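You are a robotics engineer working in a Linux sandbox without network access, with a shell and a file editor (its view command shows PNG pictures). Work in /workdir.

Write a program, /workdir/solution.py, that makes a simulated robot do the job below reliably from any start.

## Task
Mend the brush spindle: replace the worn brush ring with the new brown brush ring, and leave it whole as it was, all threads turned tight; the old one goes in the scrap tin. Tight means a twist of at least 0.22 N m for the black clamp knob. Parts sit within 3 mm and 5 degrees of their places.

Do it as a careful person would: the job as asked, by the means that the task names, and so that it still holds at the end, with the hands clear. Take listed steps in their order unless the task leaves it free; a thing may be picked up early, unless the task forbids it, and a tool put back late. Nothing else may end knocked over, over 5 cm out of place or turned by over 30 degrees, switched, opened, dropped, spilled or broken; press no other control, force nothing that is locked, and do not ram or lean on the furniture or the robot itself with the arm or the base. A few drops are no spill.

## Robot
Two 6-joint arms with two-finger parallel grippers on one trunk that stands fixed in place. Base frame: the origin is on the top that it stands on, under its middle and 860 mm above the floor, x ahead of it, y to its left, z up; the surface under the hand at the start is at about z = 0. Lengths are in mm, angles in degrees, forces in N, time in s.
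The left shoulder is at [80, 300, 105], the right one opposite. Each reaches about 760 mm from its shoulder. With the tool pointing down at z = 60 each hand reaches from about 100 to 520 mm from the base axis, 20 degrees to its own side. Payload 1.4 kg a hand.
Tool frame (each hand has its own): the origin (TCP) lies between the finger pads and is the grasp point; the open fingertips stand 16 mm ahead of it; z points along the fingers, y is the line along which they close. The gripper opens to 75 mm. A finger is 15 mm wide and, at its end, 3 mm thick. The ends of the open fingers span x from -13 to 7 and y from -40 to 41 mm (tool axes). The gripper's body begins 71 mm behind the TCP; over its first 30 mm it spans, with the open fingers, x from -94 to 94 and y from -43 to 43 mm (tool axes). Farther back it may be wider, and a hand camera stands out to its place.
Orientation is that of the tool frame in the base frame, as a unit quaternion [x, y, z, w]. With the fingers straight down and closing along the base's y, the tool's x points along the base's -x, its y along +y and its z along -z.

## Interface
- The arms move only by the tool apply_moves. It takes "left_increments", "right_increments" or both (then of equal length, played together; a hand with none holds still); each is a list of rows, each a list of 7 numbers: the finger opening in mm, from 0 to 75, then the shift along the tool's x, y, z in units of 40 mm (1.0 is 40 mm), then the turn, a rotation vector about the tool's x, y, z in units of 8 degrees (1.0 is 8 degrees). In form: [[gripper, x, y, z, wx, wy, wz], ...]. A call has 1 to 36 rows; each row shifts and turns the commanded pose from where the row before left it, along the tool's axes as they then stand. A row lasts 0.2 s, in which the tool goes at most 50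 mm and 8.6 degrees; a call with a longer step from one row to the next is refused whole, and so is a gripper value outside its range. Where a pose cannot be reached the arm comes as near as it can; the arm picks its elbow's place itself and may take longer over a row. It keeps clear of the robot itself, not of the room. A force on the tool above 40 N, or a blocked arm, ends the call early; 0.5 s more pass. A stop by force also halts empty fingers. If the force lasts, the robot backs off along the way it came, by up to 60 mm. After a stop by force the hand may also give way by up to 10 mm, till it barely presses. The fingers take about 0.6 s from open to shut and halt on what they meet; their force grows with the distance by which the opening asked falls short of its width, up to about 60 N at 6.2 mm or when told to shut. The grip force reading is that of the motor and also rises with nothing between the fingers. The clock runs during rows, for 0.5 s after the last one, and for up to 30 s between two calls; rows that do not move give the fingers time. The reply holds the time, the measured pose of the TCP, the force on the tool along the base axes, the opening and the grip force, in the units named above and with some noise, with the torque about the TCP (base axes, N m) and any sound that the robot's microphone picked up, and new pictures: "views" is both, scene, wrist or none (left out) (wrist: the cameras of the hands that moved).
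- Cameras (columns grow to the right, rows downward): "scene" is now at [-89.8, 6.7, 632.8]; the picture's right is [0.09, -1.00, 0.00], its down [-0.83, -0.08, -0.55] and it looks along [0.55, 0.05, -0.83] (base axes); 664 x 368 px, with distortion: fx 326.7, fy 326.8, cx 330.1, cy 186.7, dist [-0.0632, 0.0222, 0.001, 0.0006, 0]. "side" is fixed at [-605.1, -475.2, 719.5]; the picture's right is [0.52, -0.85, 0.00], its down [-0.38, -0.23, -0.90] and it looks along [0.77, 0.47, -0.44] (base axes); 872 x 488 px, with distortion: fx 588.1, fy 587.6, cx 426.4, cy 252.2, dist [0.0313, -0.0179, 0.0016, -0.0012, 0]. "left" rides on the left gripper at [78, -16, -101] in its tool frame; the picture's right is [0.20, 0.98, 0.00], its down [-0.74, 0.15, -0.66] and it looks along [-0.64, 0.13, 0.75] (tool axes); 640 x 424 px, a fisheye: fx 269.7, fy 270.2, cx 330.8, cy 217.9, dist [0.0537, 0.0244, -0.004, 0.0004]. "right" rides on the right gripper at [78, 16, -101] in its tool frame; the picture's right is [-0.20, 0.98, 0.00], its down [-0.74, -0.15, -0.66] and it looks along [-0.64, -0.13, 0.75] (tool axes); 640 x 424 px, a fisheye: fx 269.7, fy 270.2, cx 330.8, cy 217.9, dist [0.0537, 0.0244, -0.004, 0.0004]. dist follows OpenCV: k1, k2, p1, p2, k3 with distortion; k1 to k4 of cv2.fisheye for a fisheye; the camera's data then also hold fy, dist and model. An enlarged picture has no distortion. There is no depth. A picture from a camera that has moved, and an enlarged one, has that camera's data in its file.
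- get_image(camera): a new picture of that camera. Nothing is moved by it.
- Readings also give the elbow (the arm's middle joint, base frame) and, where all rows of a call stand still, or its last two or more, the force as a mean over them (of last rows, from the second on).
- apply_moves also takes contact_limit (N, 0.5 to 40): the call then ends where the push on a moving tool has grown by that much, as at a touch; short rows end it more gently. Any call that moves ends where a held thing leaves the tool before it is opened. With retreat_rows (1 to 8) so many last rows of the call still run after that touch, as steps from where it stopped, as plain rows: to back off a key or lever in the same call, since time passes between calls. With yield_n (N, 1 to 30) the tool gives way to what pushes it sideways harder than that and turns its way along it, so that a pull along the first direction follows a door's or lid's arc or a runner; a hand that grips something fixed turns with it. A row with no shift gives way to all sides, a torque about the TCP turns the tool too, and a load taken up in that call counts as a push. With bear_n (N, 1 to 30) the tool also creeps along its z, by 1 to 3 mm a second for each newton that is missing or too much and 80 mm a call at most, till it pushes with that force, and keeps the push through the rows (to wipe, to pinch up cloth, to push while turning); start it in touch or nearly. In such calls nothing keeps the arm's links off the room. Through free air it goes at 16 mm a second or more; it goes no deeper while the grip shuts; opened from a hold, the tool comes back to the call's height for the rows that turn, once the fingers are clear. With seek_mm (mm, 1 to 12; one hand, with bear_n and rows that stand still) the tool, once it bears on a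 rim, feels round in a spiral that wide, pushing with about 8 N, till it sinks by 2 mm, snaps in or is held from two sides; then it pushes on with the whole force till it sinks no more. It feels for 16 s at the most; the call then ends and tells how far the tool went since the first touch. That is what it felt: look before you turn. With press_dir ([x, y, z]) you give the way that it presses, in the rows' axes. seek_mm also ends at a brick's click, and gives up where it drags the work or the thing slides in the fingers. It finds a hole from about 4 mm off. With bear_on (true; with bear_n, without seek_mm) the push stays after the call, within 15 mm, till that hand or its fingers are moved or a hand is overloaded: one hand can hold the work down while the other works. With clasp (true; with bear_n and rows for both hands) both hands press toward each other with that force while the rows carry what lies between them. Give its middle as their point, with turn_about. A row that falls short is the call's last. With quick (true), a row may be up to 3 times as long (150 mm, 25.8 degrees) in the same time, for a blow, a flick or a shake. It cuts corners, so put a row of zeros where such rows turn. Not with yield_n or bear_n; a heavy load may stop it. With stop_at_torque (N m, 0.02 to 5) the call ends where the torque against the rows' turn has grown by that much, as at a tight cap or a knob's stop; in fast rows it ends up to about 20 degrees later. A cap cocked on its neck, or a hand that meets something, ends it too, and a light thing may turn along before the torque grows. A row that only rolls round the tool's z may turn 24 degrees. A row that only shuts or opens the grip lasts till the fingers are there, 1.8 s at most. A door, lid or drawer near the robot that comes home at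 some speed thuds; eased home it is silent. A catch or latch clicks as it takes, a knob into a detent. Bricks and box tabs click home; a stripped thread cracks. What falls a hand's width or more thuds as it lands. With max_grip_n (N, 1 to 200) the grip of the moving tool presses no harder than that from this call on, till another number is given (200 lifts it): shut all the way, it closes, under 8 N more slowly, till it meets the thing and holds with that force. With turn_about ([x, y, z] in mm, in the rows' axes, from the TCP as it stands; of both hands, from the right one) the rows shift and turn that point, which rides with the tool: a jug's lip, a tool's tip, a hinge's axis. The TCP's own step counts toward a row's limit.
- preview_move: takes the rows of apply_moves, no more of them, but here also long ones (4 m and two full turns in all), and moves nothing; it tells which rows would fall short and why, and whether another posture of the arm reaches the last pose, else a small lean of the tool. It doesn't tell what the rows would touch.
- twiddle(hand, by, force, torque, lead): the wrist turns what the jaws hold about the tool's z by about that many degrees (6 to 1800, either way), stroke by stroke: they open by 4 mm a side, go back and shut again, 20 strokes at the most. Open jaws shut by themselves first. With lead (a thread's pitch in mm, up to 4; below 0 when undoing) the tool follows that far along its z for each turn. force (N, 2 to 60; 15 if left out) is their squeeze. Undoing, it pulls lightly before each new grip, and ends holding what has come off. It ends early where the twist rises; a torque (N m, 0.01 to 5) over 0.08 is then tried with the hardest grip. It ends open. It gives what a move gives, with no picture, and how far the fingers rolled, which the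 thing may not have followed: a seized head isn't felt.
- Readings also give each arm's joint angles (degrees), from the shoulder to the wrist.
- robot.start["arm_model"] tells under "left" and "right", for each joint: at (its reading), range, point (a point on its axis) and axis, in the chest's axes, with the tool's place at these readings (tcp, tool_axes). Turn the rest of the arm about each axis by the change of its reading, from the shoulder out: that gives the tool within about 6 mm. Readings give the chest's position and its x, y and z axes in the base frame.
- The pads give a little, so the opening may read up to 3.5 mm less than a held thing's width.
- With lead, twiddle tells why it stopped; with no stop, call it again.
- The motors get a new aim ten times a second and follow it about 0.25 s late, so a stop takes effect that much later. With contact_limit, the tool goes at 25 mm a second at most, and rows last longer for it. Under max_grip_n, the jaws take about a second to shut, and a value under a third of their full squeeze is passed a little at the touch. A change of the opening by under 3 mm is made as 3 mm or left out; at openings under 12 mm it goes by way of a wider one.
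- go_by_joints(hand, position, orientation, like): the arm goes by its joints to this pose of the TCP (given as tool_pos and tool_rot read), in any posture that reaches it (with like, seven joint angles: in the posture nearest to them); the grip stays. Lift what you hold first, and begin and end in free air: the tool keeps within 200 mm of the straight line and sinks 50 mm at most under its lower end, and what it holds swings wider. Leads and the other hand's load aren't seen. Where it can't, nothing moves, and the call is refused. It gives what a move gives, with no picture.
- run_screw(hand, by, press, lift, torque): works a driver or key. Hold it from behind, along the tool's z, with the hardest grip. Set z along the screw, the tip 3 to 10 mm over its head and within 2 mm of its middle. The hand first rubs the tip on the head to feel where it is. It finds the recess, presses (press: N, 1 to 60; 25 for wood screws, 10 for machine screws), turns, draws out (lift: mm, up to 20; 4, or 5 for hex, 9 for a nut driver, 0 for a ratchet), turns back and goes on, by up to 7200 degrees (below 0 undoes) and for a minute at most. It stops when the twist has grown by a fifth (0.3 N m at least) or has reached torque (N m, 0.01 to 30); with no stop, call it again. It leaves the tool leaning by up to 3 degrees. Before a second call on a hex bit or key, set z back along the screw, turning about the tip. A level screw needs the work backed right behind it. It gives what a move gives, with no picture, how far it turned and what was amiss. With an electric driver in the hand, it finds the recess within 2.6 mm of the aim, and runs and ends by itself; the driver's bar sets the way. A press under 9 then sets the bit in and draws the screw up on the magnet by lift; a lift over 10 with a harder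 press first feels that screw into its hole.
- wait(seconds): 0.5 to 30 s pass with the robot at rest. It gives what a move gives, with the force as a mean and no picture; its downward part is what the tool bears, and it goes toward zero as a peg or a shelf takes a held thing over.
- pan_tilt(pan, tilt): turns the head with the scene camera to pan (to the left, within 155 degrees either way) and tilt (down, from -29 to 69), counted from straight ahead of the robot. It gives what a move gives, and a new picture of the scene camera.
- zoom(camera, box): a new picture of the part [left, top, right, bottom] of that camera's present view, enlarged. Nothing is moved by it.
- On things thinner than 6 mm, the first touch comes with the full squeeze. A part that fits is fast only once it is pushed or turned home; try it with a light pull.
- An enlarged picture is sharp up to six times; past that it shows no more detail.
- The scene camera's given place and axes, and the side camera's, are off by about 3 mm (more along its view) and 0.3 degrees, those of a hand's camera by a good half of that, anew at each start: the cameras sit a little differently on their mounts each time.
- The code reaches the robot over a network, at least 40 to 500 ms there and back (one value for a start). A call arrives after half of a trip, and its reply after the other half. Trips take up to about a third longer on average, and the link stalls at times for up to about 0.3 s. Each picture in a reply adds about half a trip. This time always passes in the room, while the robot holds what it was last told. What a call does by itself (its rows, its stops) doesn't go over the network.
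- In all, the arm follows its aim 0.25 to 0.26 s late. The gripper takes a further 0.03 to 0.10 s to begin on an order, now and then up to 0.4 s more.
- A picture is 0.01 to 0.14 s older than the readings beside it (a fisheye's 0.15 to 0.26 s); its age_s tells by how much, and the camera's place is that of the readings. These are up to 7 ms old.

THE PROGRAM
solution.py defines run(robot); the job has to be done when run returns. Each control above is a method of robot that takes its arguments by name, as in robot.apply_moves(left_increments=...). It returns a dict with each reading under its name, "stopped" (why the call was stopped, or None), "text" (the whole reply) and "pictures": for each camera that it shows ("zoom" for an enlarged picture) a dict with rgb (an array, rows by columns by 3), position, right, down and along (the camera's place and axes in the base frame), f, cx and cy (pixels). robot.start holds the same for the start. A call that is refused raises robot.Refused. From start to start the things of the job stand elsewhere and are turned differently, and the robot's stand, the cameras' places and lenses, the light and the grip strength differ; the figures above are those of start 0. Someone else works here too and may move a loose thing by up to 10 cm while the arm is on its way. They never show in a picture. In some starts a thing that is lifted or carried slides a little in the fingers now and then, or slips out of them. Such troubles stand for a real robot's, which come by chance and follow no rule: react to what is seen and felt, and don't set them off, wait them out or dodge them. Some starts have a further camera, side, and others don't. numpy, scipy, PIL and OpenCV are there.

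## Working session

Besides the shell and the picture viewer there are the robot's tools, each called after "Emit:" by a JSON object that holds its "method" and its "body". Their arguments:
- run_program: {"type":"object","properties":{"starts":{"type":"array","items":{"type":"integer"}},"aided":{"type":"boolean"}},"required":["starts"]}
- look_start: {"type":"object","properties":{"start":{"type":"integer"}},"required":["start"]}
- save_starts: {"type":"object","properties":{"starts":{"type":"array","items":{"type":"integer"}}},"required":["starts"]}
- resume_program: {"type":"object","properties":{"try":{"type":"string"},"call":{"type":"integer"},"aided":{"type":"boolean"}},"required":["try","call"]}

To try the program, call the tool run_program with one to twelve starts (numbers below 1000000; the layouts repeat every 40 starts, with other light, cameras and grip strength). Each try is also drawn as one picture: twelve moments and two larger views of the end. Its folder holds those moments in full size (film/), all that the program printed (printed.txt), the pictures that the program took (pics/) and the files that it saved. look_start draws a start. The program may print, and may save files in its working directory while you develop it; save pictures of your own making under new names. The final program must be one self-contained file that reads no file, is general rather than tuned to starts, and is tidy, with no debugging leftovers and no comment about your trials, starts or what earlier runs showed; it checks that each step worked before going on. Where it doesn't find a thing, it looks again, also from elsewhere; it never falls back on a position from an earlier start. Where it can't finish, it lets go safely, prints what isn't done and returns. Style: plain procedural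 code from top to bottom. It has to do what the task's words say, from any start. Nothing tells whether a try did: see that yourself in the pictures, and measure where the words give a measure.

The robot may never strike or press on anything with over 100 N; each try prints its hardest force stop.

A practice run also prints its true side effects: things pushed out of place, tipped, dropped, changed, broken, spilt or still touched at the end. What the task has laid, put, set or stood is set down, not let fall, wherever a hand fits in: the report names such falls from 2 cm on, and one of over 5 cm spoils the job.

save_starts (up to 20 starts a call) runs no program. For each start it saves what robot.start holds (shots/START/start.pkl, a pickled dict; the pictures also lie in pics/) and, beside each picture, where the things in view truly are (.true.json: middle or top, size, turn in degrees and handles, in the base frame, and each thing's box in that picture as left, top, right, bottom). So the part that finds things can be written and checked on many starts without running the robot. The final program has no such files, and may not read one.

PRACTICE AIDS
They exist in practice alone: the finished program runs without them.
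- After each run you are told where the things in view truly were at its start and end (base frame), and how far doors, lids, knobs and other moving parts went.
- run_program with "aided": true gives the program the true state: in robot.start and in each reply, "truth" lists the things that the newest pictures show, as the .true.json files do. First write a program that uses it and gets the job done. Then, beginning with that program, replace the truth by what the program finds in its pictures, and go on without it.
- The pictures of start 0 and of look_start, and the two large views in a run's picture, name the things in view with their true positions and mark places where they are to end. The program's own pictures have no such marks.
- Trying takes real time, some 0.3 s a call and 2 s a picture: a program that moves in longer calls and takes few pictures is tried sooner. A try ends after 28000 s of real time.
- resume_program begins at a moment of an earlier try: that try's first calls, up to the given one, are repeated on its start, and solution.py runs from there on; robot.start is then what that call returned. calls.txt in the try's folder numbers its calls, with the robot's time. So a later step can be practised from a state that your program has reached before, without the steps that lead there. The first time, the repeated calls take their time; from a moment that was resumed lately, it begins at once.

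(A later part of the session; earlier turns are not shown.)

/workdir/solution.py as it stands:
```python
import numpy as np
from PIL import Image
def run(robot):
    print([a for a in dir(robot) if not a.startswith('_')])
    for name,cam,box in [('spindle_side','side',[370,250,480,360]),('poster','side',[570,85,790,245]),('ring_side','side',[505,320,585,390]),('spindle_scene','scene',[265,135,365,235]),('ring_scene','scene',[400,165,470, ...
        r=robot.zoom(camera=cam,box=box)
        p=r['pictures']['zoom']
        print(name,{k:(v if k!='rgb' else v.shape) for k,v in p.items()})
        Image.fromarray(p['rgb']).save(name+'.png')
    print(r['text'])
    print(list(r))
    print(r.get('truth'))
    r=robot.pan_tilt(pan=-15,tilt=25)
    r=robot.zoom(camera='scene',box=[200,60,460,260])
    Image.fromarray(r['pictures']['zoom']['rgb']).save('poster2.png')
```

Emit:
{"method": "run_program", "body": {"starts": [0], "aided": true}}

```text
start 0: the program ran to its end; ended at 5 s after 7 calls; force stops 0; side effects: none; picture: runs/003_start0/film.png
truly, at the start (base frame, mm): polisher spindle stand middle [295.0, 75.0, 80.0], turned -90.0 degrees; brown brush ring middle [332.0, -188.0, 20.0], turned -96.0 degrees; black brush ring middle [295.0, 75.0, 82.0], turned -90.0 degrees; felt buffing ring middle [295.0, 75.0, 125.0], turned -90.0 degrees; steel clamp washer middle [295.0, 75.0, 145.0], turned -90.0 degrees; black clamp knob middle [295.0, 75.0, 160.0], turned -90.0 degrees; worn brush ring middle [295.0, 75.0, 40.0], turned -90.0 degrees; scrap top [340.0, 225.0, 4.0], turned -90.0 degrees; scrap tin middle [340.0, 225.0, 14.0], turned -90.0 degrees; kitchen scale middle [320.0, 390.0, 9.0], turned -90.0 degrees; nail brush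 middle [520.0, 410.0, 18.0], turned 100.0 degrees; kitchen scale tare button middle [234.0, 335.0, 19.0], slid to -0.0 (shut 0.0, open 2.0); peg jaw middle [562.0, -254.0, 9.0], turned to -0.0 degrees (shut 0.0, open 17.0); brush tray middle [332.0, -140.0, 7.0], turned -96.0 degrees; sprung peg middle [571.0, -251.0, 9.0], turned 93.0 degrees; peg jaw middle [561.0, -171.0, 9.0], turned to -0.0 degrees (shut 0.0, open 17.0)
truly, at the end (base frame, mm): polisher spindle stand middle [295.0, 75.0, 80.0], turned -90.0 degrees; brown brush ring middle [332.0, -188.0, 20.0], turned -96.0 degrees; black brush ring middle [295.0, 75.0, 82.0], turned -90.0 degrees; felt buffing ring middle [295.0, 75.0, 125.0], turned -90.0 degrees; steel clamp washer middle [295.0, 75.0, 145.0], turned -90.0 degrees; black clamp knob middle [295.0, 75.0, 160.0], turned -90.0 degrees; worn brush ring middle [295.0, 75.0, 40.0], turned -90.0 degrees; scrap top [340.0, 225.0, 4.0], turned -90.0 degrees; scrap tin middle [340.0, 225.0, 14.0], turned -90.0 degrees; kitchen scale middle [320.0, 390.0, 9.0], turned -90.0 degrees; nail brush middle [520.0, 410.0, 18.0], turned 100.0 degrees; kitchen scale tare button middle [234.0, 335.0, 19.0], slid to -0.0 (shut 0.0, open 2.0); peg jaw middle [562.0, -254.0, 9.0], turned to -0.0 degrees (shut 0.0, open 17.0); brush tray middle [332.0, -140.0, 7.0], turned -96.0 degrees; sprung peg middle [571.0, -251.0, 9.0], turned 93.0 degrees; sprung peg middle [593.0, -251.0, 9.0], turned 87.0 degrees
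truly, parts that move: kitchen scale tare button slides from 0 (shut) to 2 (open) mm: -0 at the start, -0 to -0 on the way, -0 at the end; peg jaw turns from 0 (shut) to 17 (open) degrees: -0 at the start, -0 to -0 on the way, -0 at the end; peg jaw turns from 0 (shut) to 17 (open) degrees: -0 at the start, -0 to -0 on the way, -0 at the end; peg jaw turns from 0 (shut) to 17 (open) degrees: -0 at the start, -0 to -0 on the way, -0 at the end
has an f, cx and cy of its own
['stopped', 'text', '6.66 times; it has an f, cx and cy of its own', 'truth', 'pictures']
[{'name': 'polisher spindle stand', 'centre': [295.0, 75.0, 80.0], 'size': [120.0, 120.0, 159.0], 'yaw': -90.0, 'tilt': 0, 'foot_top_z': [0.0, 159.0]}, {'name': 'brown brush ring', 'centre': [332.0, -188.0, 20.0], 'size': [75.0, 71.0, 31.0], 'yaw': -96.0, 'tilt': 0, 'foot_top_z': [4.0, 35.0]}, {'name': 'black brush ring', 'centre': [295.0, 75.0, 82.0], 'size': [75.0, 71.0, 31.0], 'yaw': -90.0, 'tilt': 0, 'foot_top_z': [67.0, 98.0]}, {'name': 'felt buffing ring', 'centre': [295.0, 75.0, 125.0], 'size': [75.0, 71.0, 31.0], 'yaw': -90.0, 'tilt': 0, 'foot_top_z': [110.0, 141.0]}, {'name': 'steel clamp washer', 'centre': [295.0, 75.0, 145.0], 'size': [36.0, 34.0, 9.0], 'yaw': -90.0, 'tilt': 0, 'foot_top_z': [141.0, 150.0]}, {'name': 'black clamp knob', 'centre': [295.0, 75.0, 160.0], 'size': [36.0, 34.0, 20.0], 'yaw': -90.0, 'tilt': 0, 'foot_top_z': [150.0, 170.0]}, {'name': 'worn brush ring', 'centre': [295.0, 75.0, 40.0], 'size': [75.0, 71.0, 31.0], 'yaw': -90.0, 'tilt': 0, 'foot_top_z': [24.0, 55.0]}, {'name': 'scrap', 'top': [340.0, 225.0, 4.0], 'size': [119.0, 119.0], 'yaw': -90.0}, {'name': 'scrap tin', 'centre': [340.0, 225.0, 14.0], 'size': [125.0, 125.0, 28.0], 'yaw': -90.0, 'tilt': 0, 'foot_top_z': [0.0, 28.0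]}, {'name': 'kitchen scale', 'centre': [320.0, 390.0, 9.0], 'size': [170.0, 220.0, 18.0], 'yaw': -90.0, 'tilt': 0, 'foot_top_z': [0.0, 18.0]}, {'name': 'nail brush', 'centre': [520.0, 410.0, 18.0], 'size': [100.0, 48.0, 36.0], 'yaw': 100.0, 'tilt': 0, 'foot_top_z': [0.0, 36.0]}, {'name': 'kitchen scale tare button', 'centre': [234.0, 335.0, 19.0], 'handles': [[234.0, 335.0, 21.0]], 'moves': 'slides', 'axis': [0.0, 0.0, -1.0], 'now': -0.0, 'shut_open': [0.0, 2.0]}, {'name': 'peg jaw', 'centre': [562.0, -254.0, 9.0], 'handles': [[557.0, -223.0, 9.0]], 'moves': 'turns', 'axis': [0.0, 0.0, -1.0], 'pivot': [566.0, -254.0, 9.0], 'now': -0.0, 'shut_open': [0.0, 17.0]}, {'name': 'brush tray', 'centre': [332.0, -140.0, 7.0], 'size': [200.0, 300.0, 13.0], 'yaw': -96.0, 'tilt': 0, 'foot_top_z': [0.0, 13.0]}, {'name': 'sprung peg', 'centre': [571.0, -251.0, 9.0], 'size': [72.0, 9.0, 10.0], 'yaw': 93.0, 'tilt': 0, 'foot_top_z': [4.0, 14.0]}, {'name': 'peg jaw', 'centre': [561.0, -171.0, 9.0], 'handles': [[560.0, -141.0, 9.0]], 'moves': 'turns', 'axis': [0.0, 0.0, -1.0], 'pivot': [566.0, -172.0, 9.0], 'now': -0.0, 'shut_open': [0.0, 17.0]}]
```

```bash
cd /workdir; ls -R runs/003_start0; head -c 2500 runs/003_start0/printed.txt; cat runs/003_start0/calls.txt
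```

```text
runs/003_start0:
calls.txt
film
film.png
pics
poster.png
poster2.png
printed.txt
ring_scene.png
ring_side.png
solution.py
spindle_scene.png
spindle_side.png

runs/003_start0/film:
00_0s.png
01_0s.png
02_0s.png
03_4s.png
04_4s.png
05_4s.png
06_4s.png
07_4s.png
08_4s.png
09_5s.png
10_5s.png
11_5s.png

runs/003_start0/pics:
000_left.json
000_left.png
000_right.json
000_right.png
000_scene.json
000_scene.png
000_side.json
000_side.png
001_zoom.json
001_zoom.png
002_zoom.json
002_zoom.png
003_zoom.json
003_zoom.png
004_zoom.json
004_zoom.png
005_zoom.json
005_zoom.png
006_scene.json
006_scene.png
007_zoom.json
007_zoom.png
['Refused', 'start']
spindle_side {'position': array([-605.1, -475.2,  719.5]), 'right': array([ 0.5187, -0.855 ,  0.    ]), 'down': array([-0.3785, -0.2296, -0.8967]), 'along': array([ 0.7666,  0.4651, -0.4427]), 'f': 2607.3, 'cx': 442.2, 'cy': 9.8, 'age_s': 0.113, 'rgb': (487, 872, 3)}
poster {'position': array([-605.1, -475.2,  719.5]), 'right': array([ 0.5187, -0.855 ,  0.    ]), 'down': array([-0.3785, -0.2296, -0.8967]), 'along': array([ 0.7666,  0.4651, -0.4427]), 'f': 1793.6, 'cx': -333.3, 'cy': 509.4, 'age_s': 0.104, 'rgb': (487, 872, 3)}
ring_side {'position': array([-605.1, -475.2,  719.5]), 'right': array([ 0.5187, -0.855 ,  0.    ]), 'down': array([-0.3785, -0.2296, -0.8967]), 'along': array([ 0.7666,  0.4651, -0.4427]), 'f': 4105.7, 'cx': -390.6, 'cy': -472.4, 'age_s': 0.095, 'rgb': (487, 872, 3)}
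spindle_scene {'position': array([-89.8,   6.7, 632.8]), 'right': array([ 0.0946, -0.9955,  0.    ]), 'down': array([-0.8296, -0.0789, -0.5528]), 'along': array([ 0.5503,  0.0523, -0.8333]), 'f': 1205.3, 'cx': 388.1, 'cy': 191.4, 'age_s': 0.041, 'rgb': (370, 664, 3)}
ring_scene {'position': array([-89.8,   6.7, 632.8]), 'right': array([ 0.0946, -0.9955,  0.    ]), 'down': array([-0.8296, -0.0789, -0.5528]), 'along': array([ 0.5503,  0.0523, -0.8333]), 'f': 2177.0, 'cx': -372.8, 'cy': 146.3, 'age_s': 0.052, 'rgb': (370, 664, 3)}
6.66 times; it has an f, cx and cy of its own
['stopped', 'text', '6.66 times; it has an f, cx and cy of its own', 'truth', 'pictures']
[{'name': 'polisher spindle stand', 'centre': [295.0, 75.0, 80.0], 'size': [120.0, 120.0, 159.0], 'yaw': -90.0, 'tilt': 0, 'foot_top_z': [0.0, 159.0]}, {'name': 'brown brush ring', 'centre': [332.0, -188.0, 20.0], 'size': [75.0, 71.0, 31.0], 'yaw': -96.0, 'tilt': 0, 'foot_top_z': [4.0, 35.0]}, {'name': 'black brush ring', 'centre': [295.0, 75.0, 82.0], 'size': [75.0, 71.0, 31.0], 'yaw': -90.0, 'tilt': 0, 'foot_top_z': [67.0, 98.0]}, {'name': 'felt buffing ring', 'centre': [295.0, 75.0, 125.0], 'size': [75.0, 71.0, 31.0], 'yaw': -90.0, 'tilt': 0, 'foot_top_z': [110.0, 141.0]}, {'name': 'steel clamp washer', 'centre': [295.0, 75.0, 145.0], 'size': [36.0, 34.0, 9.0], 'yaw': -90.0, 'tilt': 0, 'foot_top_z': [141.0, 150.0]}, {'name': 'black clamp knob', 'centre': [295.0, 75.0, 160.0], 'size': [36.0, 34.0, 20.0], 'yaw': -90.0, 'tilt': 0, 'foot_top_z': [150.0, 170.0]}, {'name': 'worn brush ring', 'centre': [295.0, 75.0, 40.0], 'size': [75.0, 71.0, 31.0], 'yaw': -90.0, 'tilt': 0, 'foot_top_z': [24.0, 1 0.2 s zoom
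2 0.8 s zoom
3 1.4 s zoom
4 2.0 s zoom
5 2.5 s zoom
6 4.4 s pan_tilt
7 4.8 s zoom
```

View /workdir/runs/003_start0/spindle_side.png

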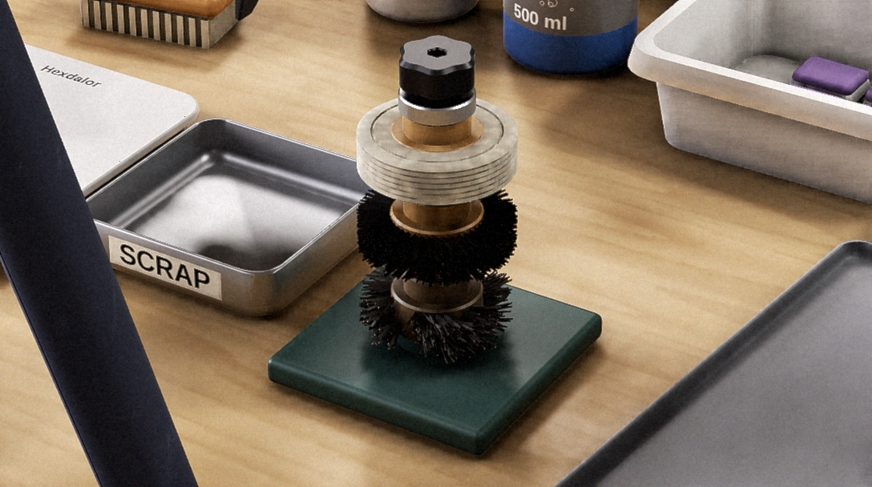

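View /workdir/runs/003_start0/poster2.png

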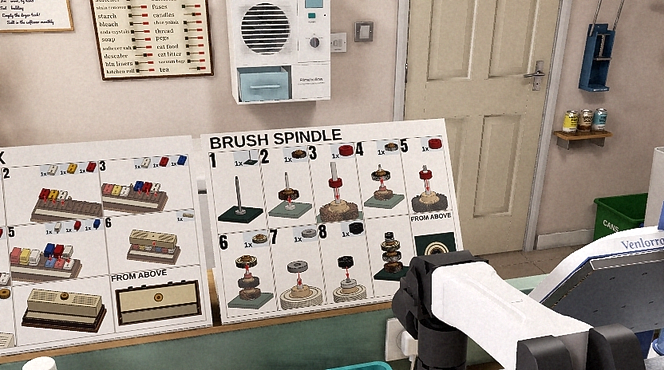

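View /workdir/runs/003_start0/ring_side.png

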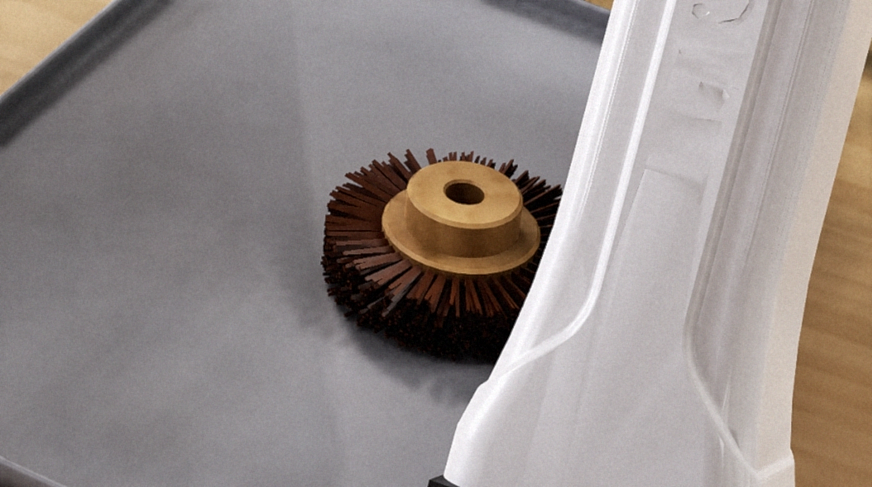

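```bash
cd /workdir; cat > dev/kin.py <<'EOF'
import numpy as np, pickle
from scipy.spatial.transform import Rotation as Rot
from scipy.optimize import least_squares
def fk(model,q,chest=np.array([0,0,105.1])):
    R=np.eye(3); t=np.zeros(3)
    for i in range(7):
        a=np.array(model['axis'][i],float)
        if not a.any(): continue
        a/=np.linalg.norm(a)
        Ri=Rot.from_rotvec(a*np.radians(q[i]-model['at'][i])).as_matrix()
        p=np.array(model['point'][i])
        t=t+R@(p-Ri@p); R=R@Ri
    return R@np.array(model['tcp'])+t+chest, R@np.array(model['tool_axes']).T
def tool_R(az,tilt,roll=0):
    R0=np.array([[-1,0,0],[0,1,0],[0,0,-1.]])
    return Rot.from_euler('z',az,degrees=True).as_matrix()@Rot.from_euler('y',-tilt,degrees=True).as_matrix()@R0@Rot.from_euler('z',roll,degrees=True).as_matrix()
def ik(model,p,R,q0=None):
    idx=[0,1,3,4,5,6]
    lo=np.array(model['range'])[idx,0]; hi=np.array(model['range'])[idx,1]
    def full(x):
        q=np.zeros(7); q[idx]=x; return q
    def res(x):
        pp,RR=fk(model,full(x))
        return np.r_[pp-p,200*Rot.from_matrix(RR@R.T).as_rotvec()]
    x0=np.array(model['at'] if q0 is None else q0)[idx]
    s=least_squares(res,np.clip(x0,lo+.01,hi-.01),bounds=(lo,hi))
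    return full(s.x),np.linalg.norm(s.fun)
if __name__=='__main__':
    d=pickle.load(open('shots/0/start.pkl','rb')); M=d['arm_model']
    np.set_printoptions(precision=0,suppress=True,linewidth=200)
    for h,b in (('left',(60,300)),('right',(60,-300))):
        for sp in [(295,75),(245,125),(295,125),(340,225),(340,-190),(280,-150),(200,0)]:
            az=np.degrees(np.arctan2(sp[1]-b[1],sp[0]-b[0]))
            for tilt in (0,35):
                out=[]
                for z in (20,60,170,230):
                    q,e=ik(M[h],np.array([*sp,z]),tool_R(az,tilt))
                    out.append(f'{z}:{q[[1,3,4]]} e{e:.0f}')
                print(h,sp,'az%.0f'%az,'tilt',tilt,*out)
EOF
python3 dev/kin.py; python3 - <<'EOF'
import json
S=set()
for s in range(40):
    th={}
    for c in ['scene','left','right','side']:
        d=json.load(open(f'/workdir/shots/{s}/pics/000_{c}.true.json'))
        for t in d['things']: th[t['name']]=t
    st=th['polisher spindle stand']['centre']
    for n,t in th.items():
        if 'centre' in t and 'brown' not in n and 'tray' not in n: S.add((n,t['centre'][0]-st[0],t['centre'][1]-st[1],t['centre'][2],str(t.get('size'))))
for x in sorted(S): print(x)
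EOF
```

```text
left (295, 75) az-44 tilt 0 20:[25. 98. 57.] e0 60:[23. 92. 65.] e0 170:[21. 69. 88.] e6 230:[15. 68. 88.] e41
left (295, 75) az-44 tilt 35 20:[ -3. 137.  11.] e0 60:[ -7. 131.  22.] e0 170:[-10. 108.  47.] e0 230:[-7. 91. 61.] e0
left (245, 125) az-43 tilt 0 20:[ 11. 117.  52.] e0 60:[  8. 111.  61.] e0 170:[ 7. 87. 86.] e0 230:[ 2. 83. 88.] e34
left (245, 125) az-43 tilt 35 20:[-21. 150.  15.] e0 60:[-25. 143.  27.] e0 170:[-26. 118.  52.] e0 230:[-22. 102.  65.] e0
left (295, 125) az-37 tilt 0 20:[ 18. 108.  54.] e0 60:[ 16. 102.  63.] e0 170:[15. 77. 88.] e0 230:[ 9. 75. 88.] e36
left (295, 125) az-37 tilt 35 20:[-11. 144.  12.] e0 60:[-15. 137.  23.] e0 170:[-17. 113.  49.] e0 230:[-14.  97.  62.] e0
left (340, 225) az-15 tilt 0 20:[ 18. 108.  54.] e0 60:[ 15. 102.  63.] e0 170:[15. 78. 88.] e0 230:[ 9. 75. 88.] e36
left (340, 225) az-15 tilt 35 20:[-12. 144.  12.] e0 60:[-16. 137.  23.] e0 170:[-18. 114.  49.] e0 230:[-15.  97.  63.] e0
left (340, -190) az-60 tilt 0 20:[73. 14. 80.] e61 60:[69. 14. 82.] e69 170:[58. 14. 86.] e100 230:[53. 14. 87.] e123
left (340, -190) az-60 tilt 35 20:[47. 66. 32.] e0 60:[46. 59. 40.] e0 170:[57. 14. 73.] e7 230:[51. 14. 73.] e29
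left (280, -150) az-64 tilt 0 20:[72. 16. 88.] e21 60:[65. 20. 88.] e30 170:[50. 26. 88.] e67 230:[44. 27. 88.] e92
left (280, -150) az-64 tilt 35 20:[32. 91. 21.] e0 60:[30. 86. 29.] e0 170:[30. 60. 55.] e0 230:[42. 25. 78.] e0
left (200, 0) az-65 tilt 0 20:[26. 97. 57.] e0 60:[24. 90. 66.] e0 170:[23. 68. 88.] e7 230:[16. 67. 88.] e41
left (200, 0) az-65 tilt 35 20:[ -2. 136.  11.] e0 60:[ -6. 130.  21.] e0 170:[ -9. 107.  47.] e0 230:[-6. 90. 61.] e0
right (295, 75) az58 tilt 0 20:[54. 49. 76.] e0 60:[56. 37. 87.] e0 170:[41. 41. 88.] e42 230:[35. 41. 88.] e70
right (295, 75) az58 tilt 35 20:[ 21. 109.  15.] e0 60:[ 18. 103.  24.] e0 170:[16. 81. 49.] e0 230:[20. 61. 64.] e0
right (245, 125) az66 tilt 0 20:[65. 29. 86.] e0 60:[60. 30. 88.] e10 170:[45. 36. 88.] e50 230:[38. 36. 88.] e77
right (245, 125) az66 tilt 35 20:[ 25. 103.  17.] e0 60:[22. 97. 26.] e0 170:[21. 74. 50.] e0 230:[26. 53. 67.] e0
right (295, 125) az61 tilt 0 20:[70. 20. 88.] e12 60:[63. 24. 88.] e22 170:[48. 30. 88.] e60 230:[42. 31. 88.] e86
right (295, 125) az61 tilt 35 20:[29. 96. 20.] e0 60:[27. 91. 28.] e0 170:[26. 66. 53.] e0 230:[34. 40. 71.] e0
right (340, 225) az62 tilt 0 20:[74. 14. 75.] e79 60:[70. 14. 77.] e87 170:[60. 14. 81.] e118 230:[54. 14. 82.] e139
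right (340, 225) az62 tilt 35 20:[57. 49. 40.] e0 60:[58. 38. 50.] e0 170:[59. 14. 67.] e24 230:[53. 14. 68.] e45
right (340, -190) az21 tilt 0 20:[ 20. 105.  55.] e0 60:[17. 99. 63.] e0 170:[17. 75. 88.] e1 230:[11. 73. 88.] e37
right (340, -190) az21 tilt 35 20:[ -9. 142.  12.] e0 60:[-13. 135.  23.] e0 170:[-16. 112.  49.] e0 230:[-12.  96.  62.] e0
right (280, -150) az34 tilt 0 20:[ 13. 115.  52.] e0 60:[ 10. 108.  61.] e0 170:[ 9. 84. 86.] e0 230:[ 4. 80. 88.] e34
right (280, -150) az34 tilt 35 20:[-18. 148.  14.] e0 60:[-22. 141.  26.] e0 170:[-23. 117.  51.] e0 230:[-19. 100.  64.] e0
right (200, 0) az65 tilt 0 20:[26. 97. 57.] e0 60:[24. 90. 66.] e0 170:[23. 68. 88.] e7 230:[16. 66. 88.] e41
right (200, 0) az65 tilt 35 20:[ -2. 136.  11.] e0 60:[ -6. 130.  21.] e0 170:[ -9. 107.  47.] e0 230:[-6. 90. 61.] e0
('black brush ring', 0.0, 0.0, 82.0, '[75.0, 71.0, 31.0]')
('black clamp knob', 0.0, 0.0, 160.0, '[36.0, 34.0, 20.0]')
('distilled water bottle', 335.0, 215.0, 99.0, '[72.0, 72.0, 198.0]')
('felt buffing ring', 0.0, 0.0, 125.0, '[75.0, 71.0, 31.0]')
('kitchen scale', 25.0, 315.0, 9.0, '[170.0, 220.0, 18.0]')
('kitchen scale tare button', -61.0, 260.0, 19.0, 'None')
('laundry liquid bottle', 325.0, 105.0, 104.0, '[80.0, 80.0, 208.0]')
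('lid', 335.0, 215.0, 191.0, '[38.0, 38.0, 22.0]')
('nail brush', 225.0, 335.0, 18.0, '[100.0, 48.0, 36.0]')
('peg jaw', 266.0, -246.0, 9.0, 'None')
('peg jaw', 267.0, -329.0, 9.0, 'None')
('peg jaw', 289.0, -328.0, 9.0, 'None')
('peg jaw', 311.0, -329.0, 9.0, 'None')
('polisher spindle stand', 0.0, 0.0, 80.0, '[120.0, 120.0, 159.0]')
('red spacer', 0.0, 0.0, 61.0, '[26.0, 25.0, 12.0]')
('red spacer', 0.0, 0.0, 104.0, '[26.0, 25.0, 12.0]')
('scrap tin', 45.0, 150.0, 14.0, '[125.0, 125.0, 28.0]')
('sprung peg', 276.0, -326.0, 9.0, '[72.0, 9.0, 10.0]')
('sprung peg', 276.0, -244.0, 9.0, '[72.0, 9.0, 10.0]')
('sprung peg', 298.0, -326.0, 9.0, '[72.0, 9.0, 10.0]')
('steel clamp washer', 0.0, 0.0, 145.0, '[36.0, 34.0, 9.0]')
('worn brush ring', 0.0, 0.0, 40.0, '[75.0, 71.0, 31.0]')
```

```bash
cd /workdir
cat > dev/exp_head.py <<'EOF'
import numpy as np, pickle
from scipy.spatial.transform import Rotation as Rot
from PIL import Image
np.set_printoptions(precision=1,suppress=True,linewidth=200)
LOG=[]
def tool_R(az,tilt,roll=0):
    R0=np.array([[-1,0,0],[0,1,0],[0,0,-1.]])
    return Rot.from_euler('z',az,degrees=True).as_matrix()@Rot.from_euler('y',-tilt,degrees=True).as_matrix()@R0@Rot.from_euler('z',roll,degrees=True).as_matrix()
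def pose(r,h): return np.array(r[h+'_tool_pos'],float),Rot.from_quat(r[h+'_tool_rot']).as_matrix()
def rows_between(p0,R0,p1,R1,g,step=30,turn=7):
    rv=Rot.from_matrix(R0.T@R1).as_rotvec()
    n=int(max(1,np.ceil(np.linalg.norm(p1-p0)/step),np.ceil(np.degrees(np.linalg.norm(rv))/turn)))
    rows=[];R=R0
    for i in range(n):
        rows.append([g,*(R.T@(p1-p0)/n/40),*(np.degrees(rv)/n/8)]); R=R@Rot.from_rotvec(rv/n).as_matrix()
    return [[float(x) for x in r] for r in rows]
CMD={}
def rec(tag,r,**kw):
    LOG.append((tag,{k:v for k,v in r.items()},kw)); 
def go(robot,h,p,R,g=75,tag='',step=30,**kw):
    p=np.array(p,float)
    rows=rows_between(*CMD[h],p,R,g,step)
    r=robot.apply_moves(**{h+'_increments':rows},**kw)
    CMD[h]=(p,R)
    pm,Rm=pose(r,h)
    print(tag,h,'t%.1f'%r['clock'],'cmd',p,'err',pm-p,'rot',np.degrees(Rot.from_matrix(Rm@R.T).as_rotvec()),'F',r[h+'_contact_force'],'q',r[h+'_joint angles'],r['stopped'] or '')
    rec(tag,r,h=h,cmd=(p,R))
    return r
def dump(): pickle.dump(LOG,open('log.pkl','wb'))
EOF
cat dev/exp_head.py > solution.py; cat >> solution.py <<'EOF'
def run(robot):
    r=robot.start
    for h in ('left','right'): CMD[h]=pose(r,h)
    for i in range(2): r=go(robot,'right',*CMD['right'],tag='zero')
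    print(r['text'])
    S=np.array([295,75,0.])
    u=lambda a:np.array([np.cos(np.radians(a)),np.sin(np.radians(a)),0])
    Z=np.array([0,0,1.])
    go(robot,'right',[330,-200,200],tool_R(30,35),tag='up')
    r=go(robot,'right',S-u(58)*110+Z*200,tool_R(58,35),tag='a',views='wrist')
    print(r['text']); print(r['truth'][:2])
    r=go(robot,'right',S+Z*230,tool_R(58,35),tag='b',views='both')
    p=S+Z*230
    for d in [(0,0,1)]*6+[(0,0,-1)]*8+[(1,0,0)]*6+[(-1,0,0)]*8+[(0,1,0)]*6+[(0,-1,0)]*8:
        p=p+np.array(d)*2
        go(robot,'right',p,tool_R(58,35),tag='s')
    r=go(robot,'right',S-u(58)*90+Z*200,tool_R(58,35),tag='c')
    r=go(robot,'right',S-u(58)*90+Z*100,tool_R(58,35),tag='d',views='wrist')
    go(robot,'left',[330,250,200],tool_R(-20,25),tag='up')
    r=go(robot,'left',S-u(-44)*70+Z*200,tool_R(-44,25),tag='e',views='wrist')
    for c,b in (('left',[170,0,490,212]),('right',[170,60,490,272])):
        r=robot.zoom(camera=c,box=b); rec('zoom',r); print(r['text'],{k:v for k,v in r['pictures']['zoom'].items() if k!='rgb'})
    dump()
EOF
```

```text
(no output)
```

Emit:
{"method": "run_program", "body": {"starts": [0], "aided": true}}

```text
start 0: the program ran to its end; ended at 57 s after 53 calls; force stops 0; side effects: none; picture: runs/004_start0/film.png
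truly, at the start (base frame, mm): polisher spindle stand middle [295.0, 75.0, 80.0], turned -90.0 degrees; brown brush ring middle [332.0, -188.0, 20.0], turned -96.0 degrees; black brush ring middle [295.0, 75.0, 82.0], turned -90.0 degrees; felt buffing ring middle [295.0, 75.0, 125.0], turned -90.0 degrees; steel clamp washer middle [295.0, 75.0, 145.0], turned -90.0 degrees; black clamp knob middle [295.0, 75.0, 160.0], turned -90.0 degrees; worn brush ring middle [295.0, 75.0, 40.0], turned -90.0 degrees; scrap top [340.0, 225.0, 4.0], turned -90.0 degrees; scrap tin middle [340.0, 225.0, 14.0], turned -90.0 degrees; kitchen scale middle [320.0, 390.0, 9.0], turned -90.0 degrees; nail brush middle [520.0, 410.0, 18.0], turned 100.0 degrees; kitchen scale tare button middle [234.0, 335.0, 19.0], slid to -0.0 (shut 0.0, open 2.0); peg jaw middle [562.0, -254.0, 9.0], turned to -0.0 degrees (shut 0.0, open 17.0); brush tray middle [332.0, -140.0, 7.0], turned -96.0 degrees; sprung peg middle [571.0, -251.0, 9.0], turned 93.0 degrees; peg jaw middle [561.0, -171.0, 9.0], turned to -0.0 degrees (shut 0.0, open 17.0)
truly, at the end (base frame, mm): polisher spindle stand middle [295.0, 75.0, 80.0], turned -90.0 degrees; brown brush ring middle [332.0, -188.0, 20.0], turned -96.0 degrees; red spacer middle [295.0, 75.0, 61.0], turned -90.0 degrees; black brush ring middle [295.0, 75.0, 82.0], turned -90.0 degrees; red spacer middle [295.0, 75.0, 104.0], turned -90.0 degrees; felt buffing ring middle [295.0, 75.0, 125.0], turned -90.0 degrees; steel clamp washer middle [295.0, 75.0, 145.0], turned -90.0 degrees; black clamp knob middle [295.0, 75.0, 160.0], turned -90.0 degrees; worn brush ring middle [295.0, 75.0, 40.0], turned -90.0 degrees; scrap top [340.0, 225.0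, 4.0], turned -90.0 degrees; brush tray middle [332.0, -140.0, 7.0], turned -96.0 degrees; scrap tin middle [340.0, 225.0, 14.0], turned -90.0 degrees; kitchen scale tare button middle [234.0, 335.0, 19.0], slid to -0.0 (shut 0.0, open 2.0); kitchen scale middle [320.0, 390.0, 9.0], turned -90.0 degrees; peg jaw middle [561.0, -171.0, 9.0], turned to -0.0 degrees (shut 0.0, open 17.0); laundry tablet middle [602.0, 19.0, 10.0], turned 88.0 degrees
truly, parts that move: kitchen scale tare button slides from 0 (shut) to 2 (open) mm: -0 at the start, -0 to -0 on the way, -0 at the end; peg jaw turns from 0 (shut) to 17 (open) degrees: -0 at the start, -0 to -0 on the way, -0 at the end; peg jaw turns from 0 (shut) to 17 (open) degrees: -0 at the start, -0 to -0 on the way, -0 at the end; peg jaw turns from 0 (shut) to 17 (open) degrees: -0 at the start, -0 to -0 on the way, -0 at the end
58.9, 20.3, 0.0, 61.0, 63.5, 90.4, 0.7] 
s right t40.4 cmd [291.  85. 226.] err [ 0.2 -0.6  0.9] rot [0.1 0.1 0. ] F [-0.5, -3.4, -2.3] q [59.1, 20.7, 0.0, 60.5, 63.6, 90.5, 0.9] 
s right t41.3 cmd [291.  87. 226.] err [ 0.1 -1.1  1.1] rot [0.1 0.1 0. ] F [-0.5, -0.4, -1.3] q [59.2, 21.1, 0.0, 60.0, 63.8, 90.6, 1.0] 
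s right t42.3 cmd [291.  85. 226.] err [-0.3  0.9  1.4] rot [ 0.2 -0.  -0. ] F [0.5, 2.0, 0.9] q [59.3, 21.0, 0.0, 60.0, 63.8, 90.6, 1.0] 
s right t43.2 cmd [291.  83. 226.] err [ 0.2  1.3 -1.2] rot [-0.2  0.2 -0.1] F [-0.9, -0.7, -0.9] q [59.1, 20.9, 0.0, 60.6, 63.8, 90.6, 1.0] 
s right t44.2 cmd [291.  81. 226.] err [-0.9  0.6 -1.8] rot [-0.2  0.3 -0.1] F [2.5, 4.0, 1.7] q [59.0, 20.2, 0.0, 61.6, 63.6, 90.6, 0.9] 
s right t45.2 cmd [291.  79. 226.] err [-1.3  0.7 -2.7] rot [-0.4  0.4 -0.1] F [0.3, 0.3, 1.4] q [58.9, 19.7, 0.0, 62.5, 63.2, 90.5, 0.9] 
s right t46.1 cmd [291.  77. 226.] err [ 0.   0.8 -1.9] rot [-0.3  0.1 -0.1] F [0.8, 0.1, 1.0] q [58.7, 19.4, 0.0, 62.7, 63.2, 90.5, 0.7] 
s right t47.1 cmd [291.  75. 226.] err [-0.1  0.4 -1.3] rot [-0.4  0.1 -0.2] F [0.2, 0.9, 0.3] q [58.5, 19.0, 0.0, 63.2, 63.2, 90.5, 0.6] 
s right t48.1 cmd [291.  73. 226.] err [-0.6  0.2 -2.1] rot [-0.4  0.1 -0.2] F [0.3, 1.7, 0.0] q [58.4, 18.4, 0.0, 64.1, 62.9, 90.4, 0.5] 
s right t49.1 cmd [291.  71. 226.] err [-0.4  1.  -1.4] rot [-0.4  0.1 -0.2] F [0.0, 0.4, 1.1] q [58.3, 18.2, 0.0, 64.3, 62.9, 90.3, 0.3] 
c right t50.4 cmd [247.3  -1.3 200. ] err [-0.5  2.2 -0.2] rot [-0.3  0.  -0.3] F [1.2, 2.3, 1.6] q [58.3, -2.9, 0.0, 94.4, 53.8, 90.4, 0.4] 
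d right t52.0 cmd [247.3  -1.3 100. ] err [0.5 1.  1.7] rot [ 0.1 -0.3 -0.2] F [-0.2, 0.4, 0.7] q [58.0, -3.7, 0.0, 117.8, 30.8, 90.2, 0.1] 
up left t53.9 cmd [330. 250. 200.] err [-1.  -0.3 -0.2] rot [-0.1  0.2  0.4] F [0.4, 0.4, 0.7] q [9.4, -10.6, 0.0, 97.8, 68.3, 85.5, -9.2] 
e left t56.0 cmd [244.6 123.6 200. ] err [-0.6  2.1  1.9] rot [-0.1  0.1  0.1] F [-1.4, -0.2, -0.9] q [43.3, -15.0, 0.0, 100.7, 69.2, 89.6, -0.4] 
1.46 times; it has an f, cx and cy of its own {'position': array([151.6, 192.2, 260.2]), 'right': array([ 0.5,  0.8, -0.1]), 'down': array([ 0.4, -0.2,  0.9]), 'along': array([ 0.7, -0.5, -0.4]), 'f': 393.7, 'cx': 321.8, 'cy': 542.0, 'age_s': 0.17}
1.62 times; it has an f, cx and cy of its own {'position': array([168.9, -95.3, 139.1]), 'right': array([-0.7,  0.7,  0.1]), 'down': array([0.2, 0.1, 1. ]), 'along': array([ 0.6,  0.7, -0.2]), 'f': 437.8, 'cx': 321.8, 'cy': 428.4, 'age_s': 0.193}
```

```bash
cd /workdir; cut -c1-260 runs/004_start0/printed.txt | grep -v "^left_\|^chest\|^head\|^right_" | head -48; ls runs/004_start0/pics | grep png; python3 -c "
from PIL import Image
import glob
fs=sorted(f for f in glob.glob('runs/004_start0/pics/*.png') if '000_' not in f and 'scene' not in f and 'side' not in f)
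print(fs)
W=Image.new('RGB',(1280,424*3))
for i,f in enumerate(fs[:6]): W.paste(Image.open(f),((i%2)*640,(i//2)*424))
W.save('view/a.png')"
```

```text
zero right t0.9 cmd [ 397.9 -297.1  119. ] err [0. 0. 0.] rot [0. 0. 0.] F [0.3, -0.2, 0.6] q [0.4, 26.4, 0.0, 73.6, 81.7, 89.8, 0.3] 
zero right t1.9 cmd [ 397.9 -297.1  119. ] err [0. 0. 0.] rot [0. 0. 0.] F [-1.0, 0.1, -0.3] q [0.4, 26.4, 0.0, 73.6, 81.7, 89.8, 0.3] 
clock: 1.9
right joints allow a turn about the tool's z of: [120.0, -120.0]
up right t4.0 cmd [ 330. -200.  200.] err [ 2.4 -1.7 -0.8] rot [-0.2  0.2 -0.4] F [1.8, 0.5, 0.9] q [17.4, -16.3, 0.0, 105.4, 56.6, 83.1, -10.1] 
a right t6.2 cmd [236.7 -18.3 200. ] err [ 1.  -1.3 -2.6] rot [-0.2  0.1  0. ] F [-0.8, -1.7, -2.1] q [57.5, -7.7, 0.0, 99.3, 53.7, 89.7, -0.4] 
clock: 6.2
right joints allow a turn about the tool's z of: [120.0, -120.0]
[{'name': 'polisher spindle stand', 'centre': [295.0, 75.0, 80.0], 'size': [120.0, 120.0, 159.0], 'yaw': -90.0, 'tilt': 0, 'foot_top_z': [0.0, 159.0]}, {'name': 'brown brush ring', 'centre': [332.0, -188.0, 20.0], 'size': [75.0, 71.0, 31.0], 'yaw': -96.0, 'til
b right t8.0 cmd [295.  75. 230.] err [ 2.4 -0.8  1.4] rot [ 0.1 -0.1  0.1] F [-2.0, -2.3, -2.1] q [57.5, 19.7, 0.0, 60.8, 64.4, 89.6, -0.5] 
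s right t9.2 cmd [295.  75. 232.] err [ 1.8 -0.3  1.5] rot [0.1 0.  0.2] F [-2.2, -2.5, -2.8] q [57.6, 20.1, 0.0, 59.7, 65.1, 89.7, -0.4] 
s right t10.4 cmd [295.  75. 234.] err [ 2.  -0.3  1.2] rot [0.1 0.  0.2] F [0.1, -3.3, -1.9] q [57.6, 20.3, 0.0, 59.0, 65.6, 89.6, -0.4] 
s right t11.3 cmd [295.  75. 236.] err [ 1.6 -1.   0.8] rot [0.1 0.1 0. ] F [-1.8, -1.2, -1.8] q [57.6, 20.3, 0.0, 58.5, 66.0, 89.7, -0.3] 
s right t12.3 cmd [295.  75. 238.] err [ 1.  -0.3  0.9] rot [ 0.3 -0.   0.2] F [-0.7, -1.7, -0.2] q [57.8, 20.7, 0.0, 57.6, 66.6, 89.8, -0.3] 
s right t13.3 cmd [295.  75. 240.] err [ 0.4 -0.3 -0.5] rot [0.1 0.  0.2] F [-0.5, -0.4, -0.4] q [57.8, 20.6, 0.0, 57.4, 66.8, 89.8, -0.2] 
s right t14.2 cmd [295.  75. 242.] err [ 0.6 -0.8  0.1] rot [ 0.2 -0.  -0. ] F [-0.1, 0.1, -1.3] q [57.8, 20.8, 0.0, 56.6, 67.4, 89.8, -0.2] 
s right t15.2 cmd [295.  75. 240.] err [0.5 0.  1. ] rot [0.1 0.1 0. ] F [-0.4, 0.0, 0.1] q [57.8, 20.9, 0.0, 56.7, 67.3, 89.8, -0.2] 
s right t16.2 cmd [295.  75. 238.] err [ 0.5  0.3 -0.9] rot [-0.1  0.2  0.1] F [0.2, 0.3, 1.5] q [57.8, 20.9, 0.0, 57.5, 66.8, 89.8, -0.2] 
s right t17.1 cmd [295.  75. 236.] err [ 0.8  0.4 -1.3] rot [-0.3  0.3  0. ] F [0.8, 0.9, 0.7] q [57.8, 20.8, 0.0, 58.2, 66.3, 89.8, -0.2] 
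s right t18.1 cmd [295.  75. 234.] err [ 0.7 -0.1 -1.4] rot [-0.3  0.3  0. ] F [1.5, 2.4, 1.8] q [57.8, 20.5, 0.0, 59.1, 65.8, 89.8, -0.1] 
s right t19.1 cmd [295.  75. 232.] err [ 0.6  0.6 -1.3] rot [-0.4  0.3  0. ] F [0.4, 1.0, -0.1] q [57.8, 20.5, 0.0, 59.6, 65.4, 89.8, -0.1] 
s right t20.0 cmd [295.  75. 230.] err [ 0.5  0.9 -1.2] rot [-0.3  0.3  0. ] F [0.9, 1.1, 0.4] q [57.9, 20.2, 0.0, 60.5, 64.7, 89.9, -0.1] 
s right t21.0 cmd [295.  75. 228.] err [ 0.4  0.4 -2.4] rot [-0.4  0.3  0. ] F [0.9, 1.0, 0.8] q [57.9, 19.8, 0.0, 61.8, 63.8, 89.9, -0.1] 
s right t22.0 cmd [295.  75. 226.] err [ 0.5  0.7 -2. ] rot [-0.4  0.3  0. ] F [0.8, 0.5, 0.3] q [57.9, 19.8, 0.0, 62.3, 63.5, 89.9, -0.1] 
s right t22.9 cmd [297.  75. 226.] err [-0.2 -0.1 -2.1] rot [-0.4  0.4 -0.1] F [-1.2, -0.5, -1.9] q [57.6, 19.8, 0.0, 62.2, 63.5, 89.8, -0.1] 
s right t23.9 cmd [299.  75. 226.] err [-0.6  0.3  0.5] rot [-0.1 -0.  -0.1] F [-0.5, -1.0, 0.2] q [57.6, 19.8, 0.0, 61.8, 63.5, 89.8, -0.3] 
s right t24.9 cmd [301.  75. 226.] err [-0.9 -0.2  1.1] rot [ 0.  -0.1 -0.2] F [-0.5, 0.7, -0.8] q [57.3, 19.9, 0.0, 61.6, 63.4, 89.8, -0.5] 
s right t25.9 cmd [303.  75. 226.] err [-0.1 -0.1  0.8] rot [-0.  -0.2 -0.3] F [-0.1, -0.8, -1.2] q [57.0, 20.2, 0.0, 61.3, 63.4, 89.7, -0.7] 
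s right t26.8 cmd [305.  75. 226.] err [-0.9  0.1  0.6] rot [ 0.1 -0.2 -0.2] F [-0.5, -0.6, -1.7] q [56.9, 20.4, 0.0, 61.0, 63.4, 89.6, -0.8] 
s right t27.8 cmd [307.  75. 226.] err [-1.2 -0.4  0.5] rot [-0.  -0.2 -0.3] F [-0.9, 0.1, 0.6] q [56.6, 20.5, 0.0, 60.9, 63.5, 89.4, -1.1] 
s right t28.7 cmd [305.  75. 226.] err [0.5 0.2 0.7] rot [ 0.  -0.2 -0.1] F [-0.6, 0.1, 0.6] q [56.7, 20.5, 0.0, 60.9, 63.5, 89.5, -1.0] 
s right t29.7 cmd [303.  75. 226.] err [ 1.3  0.3 -0.3] rot [-0.1 -0.2 -0.1] F [0.1, -0.1, 1.3] q [56.8, 20.5, 0.0, 61.0, 63.5, 89.5, -1.0] 
s right t30.7 cmd [301.  75. 226.] err [ 0.5  0.8 -1.8] rot [-0.3  0.1 -0. ] F [0.8, 0.8, 1.3] q [57.2, 20.4, 0.0, 61.4, 63.5, 89.5, -0.7] 
s right t31.7 cmd [299.  75. 226.] err [-0.1  0.4 -1.8] rot [-0.4  0.2  0. ] F [0.3, 1.0, 0.7] q [57.4, 20.1, 0.0, 61.7, 63.5, 89.6, -0.5] 
s right t32.6 cmd [297.  75. 226.] err [ 1.   0.5 -1.4] rot [-0.4  0.2  0. ] F [0.6, 1.2, 0.7] q [57.6, 20.0, 0.0, 61.9, 63.5, 89.7, -0.4] 
s right t33.6 cmd [295.  75. 226.] err [ 1.2  0.2 -2.1] rot [-0.4  0.2  0. ] F [1.6, 1.6, 1.4] q [57.8, 19.6, 0.0, 62.5, 63.3, 89.8, -0.2] 
s right t34.5 cmd [293.  75. 226.] err [ 0.9  0.2 -2.4] rot [-0.4  0.2  0. ] F [-0.6, -1.2, -0.9] q [58.1, 19.3, 0.0, 63.0, 63.2, 90.0, 0.0] 
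s right t35.5 cmd [291.  75. 226.] err [ 0.6  0.5 -0.7] rot [-0.3  0.3  0. ] F [0.5, 0.8, -0.3] q [58.3, 19.0, 0.0, 63.0, 63.2, 90.1, 0.3] 
s right t36.5 cmd [291.  77. 226.] err [-0.1 -0.5 -1.1] rot [-0.3  0.3  0. ] F [-0.8, -3.1, -2.0] q [58.5, 19.1, 0.0, 63.0, 63.1, 90.2, 0.4] 
s right t37.5 cmd [291.  79. 226.] err [-0.8 -0.9  0.3] rot [ 0.  -0.   0.1] F [0.5, -0.6, -0.6] q [58.7, 19.2, 0.0, 62.7, 63.2, 90.3, 0.6] 
s right t38.4 cmd [291.  81. 226.] err [-0.3 -0.5 -0.1] rot [ 0.  -0.   0.1] F [-0.6, -0.1, -0.4] q [58.8, 19.8, 0.0, 62.0, 63.2, 90.4, 0.7] 
s right t39.4 cmd [291.  83. 226.] err [ 0.4 -0.4  0.9] rot [0.1 0.1 0. ] F [0.1, -0.6, -0.7] q [58.9, 20.3, 0.0, 61.0, 63.5, 90.4, 0.7] 
s right t40.4 cmd [291.  85. 226.] err [ 0.2 -0.6  0.9] rot [0.1 0.1 0. ] F [-0.5, -3.4, -2.3] q [59.1, 20.7, 0.0, 60.5, 63.6, 90.5, 0.9] 
s right t41.3 cmd [291.  87. 226.] err [ 0.1 -1.1  1.1] rot [0.1 0.1 0. ] F [-0.5, -0.4, -1.3] q [59.2, 21.1, 0.0, 60.0, 63.8, 90.6, 1.0] 
s right t42.3 cmd [291.  85. 226.] err [-0.3  0.9  1.4] rot [ 0.2 -0.  -0. ] F [0.5, 2.0, 0.9] q [59.3, 21.0, 0.0, 60.0, 63.8, 90.6, 1.0] 
s right t43.2 cmd [291.  83. 226.] err [ 0.2  1.3 -1.2] rot [-0.2  0.2 -0.1] F [-0.9, -0.7, -0.9] q [59.1, 20.9, 0.0, 60.6, 63.8, 90.6, 1.0] 
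s right t44.2 cmd [291.  81. 226.] err [-0.9  0.6 -1.8] rot [-0.2  0.3 -0.1] F [2.5, 4.0, 1.7] q [59.0, 20.2, 0.0, 61.6, 63.6, 90.6, 0.9] 
s right t45.2 cmd [291.  79. 226.] err [-1.3  0.7 -2.7] rot [-0.4  0.4 -0.1] F [0.3, 0.3, 1.4] q [58.9, 19.7, 0.0, 62.5, 63.2, 90.5, 0.9] 
000_left.png
000_right.png
000_scene.png
000_side.png
004_right.png
006_right.png
006_scene.png
057_right.png
060_left.png
061_zoom.png
062_zoom.png
['runs/004_start0/pics/004_right.png', 'runs/004_start0/pics/006_right.png', 'runs/004_start0/pics/057_right.png', 'runs/004_start0/pics/060_left.png', 'runs/004_start0/pics/061_zoom.png', 'runs/004_start0/pics/062_zoom.png']
```

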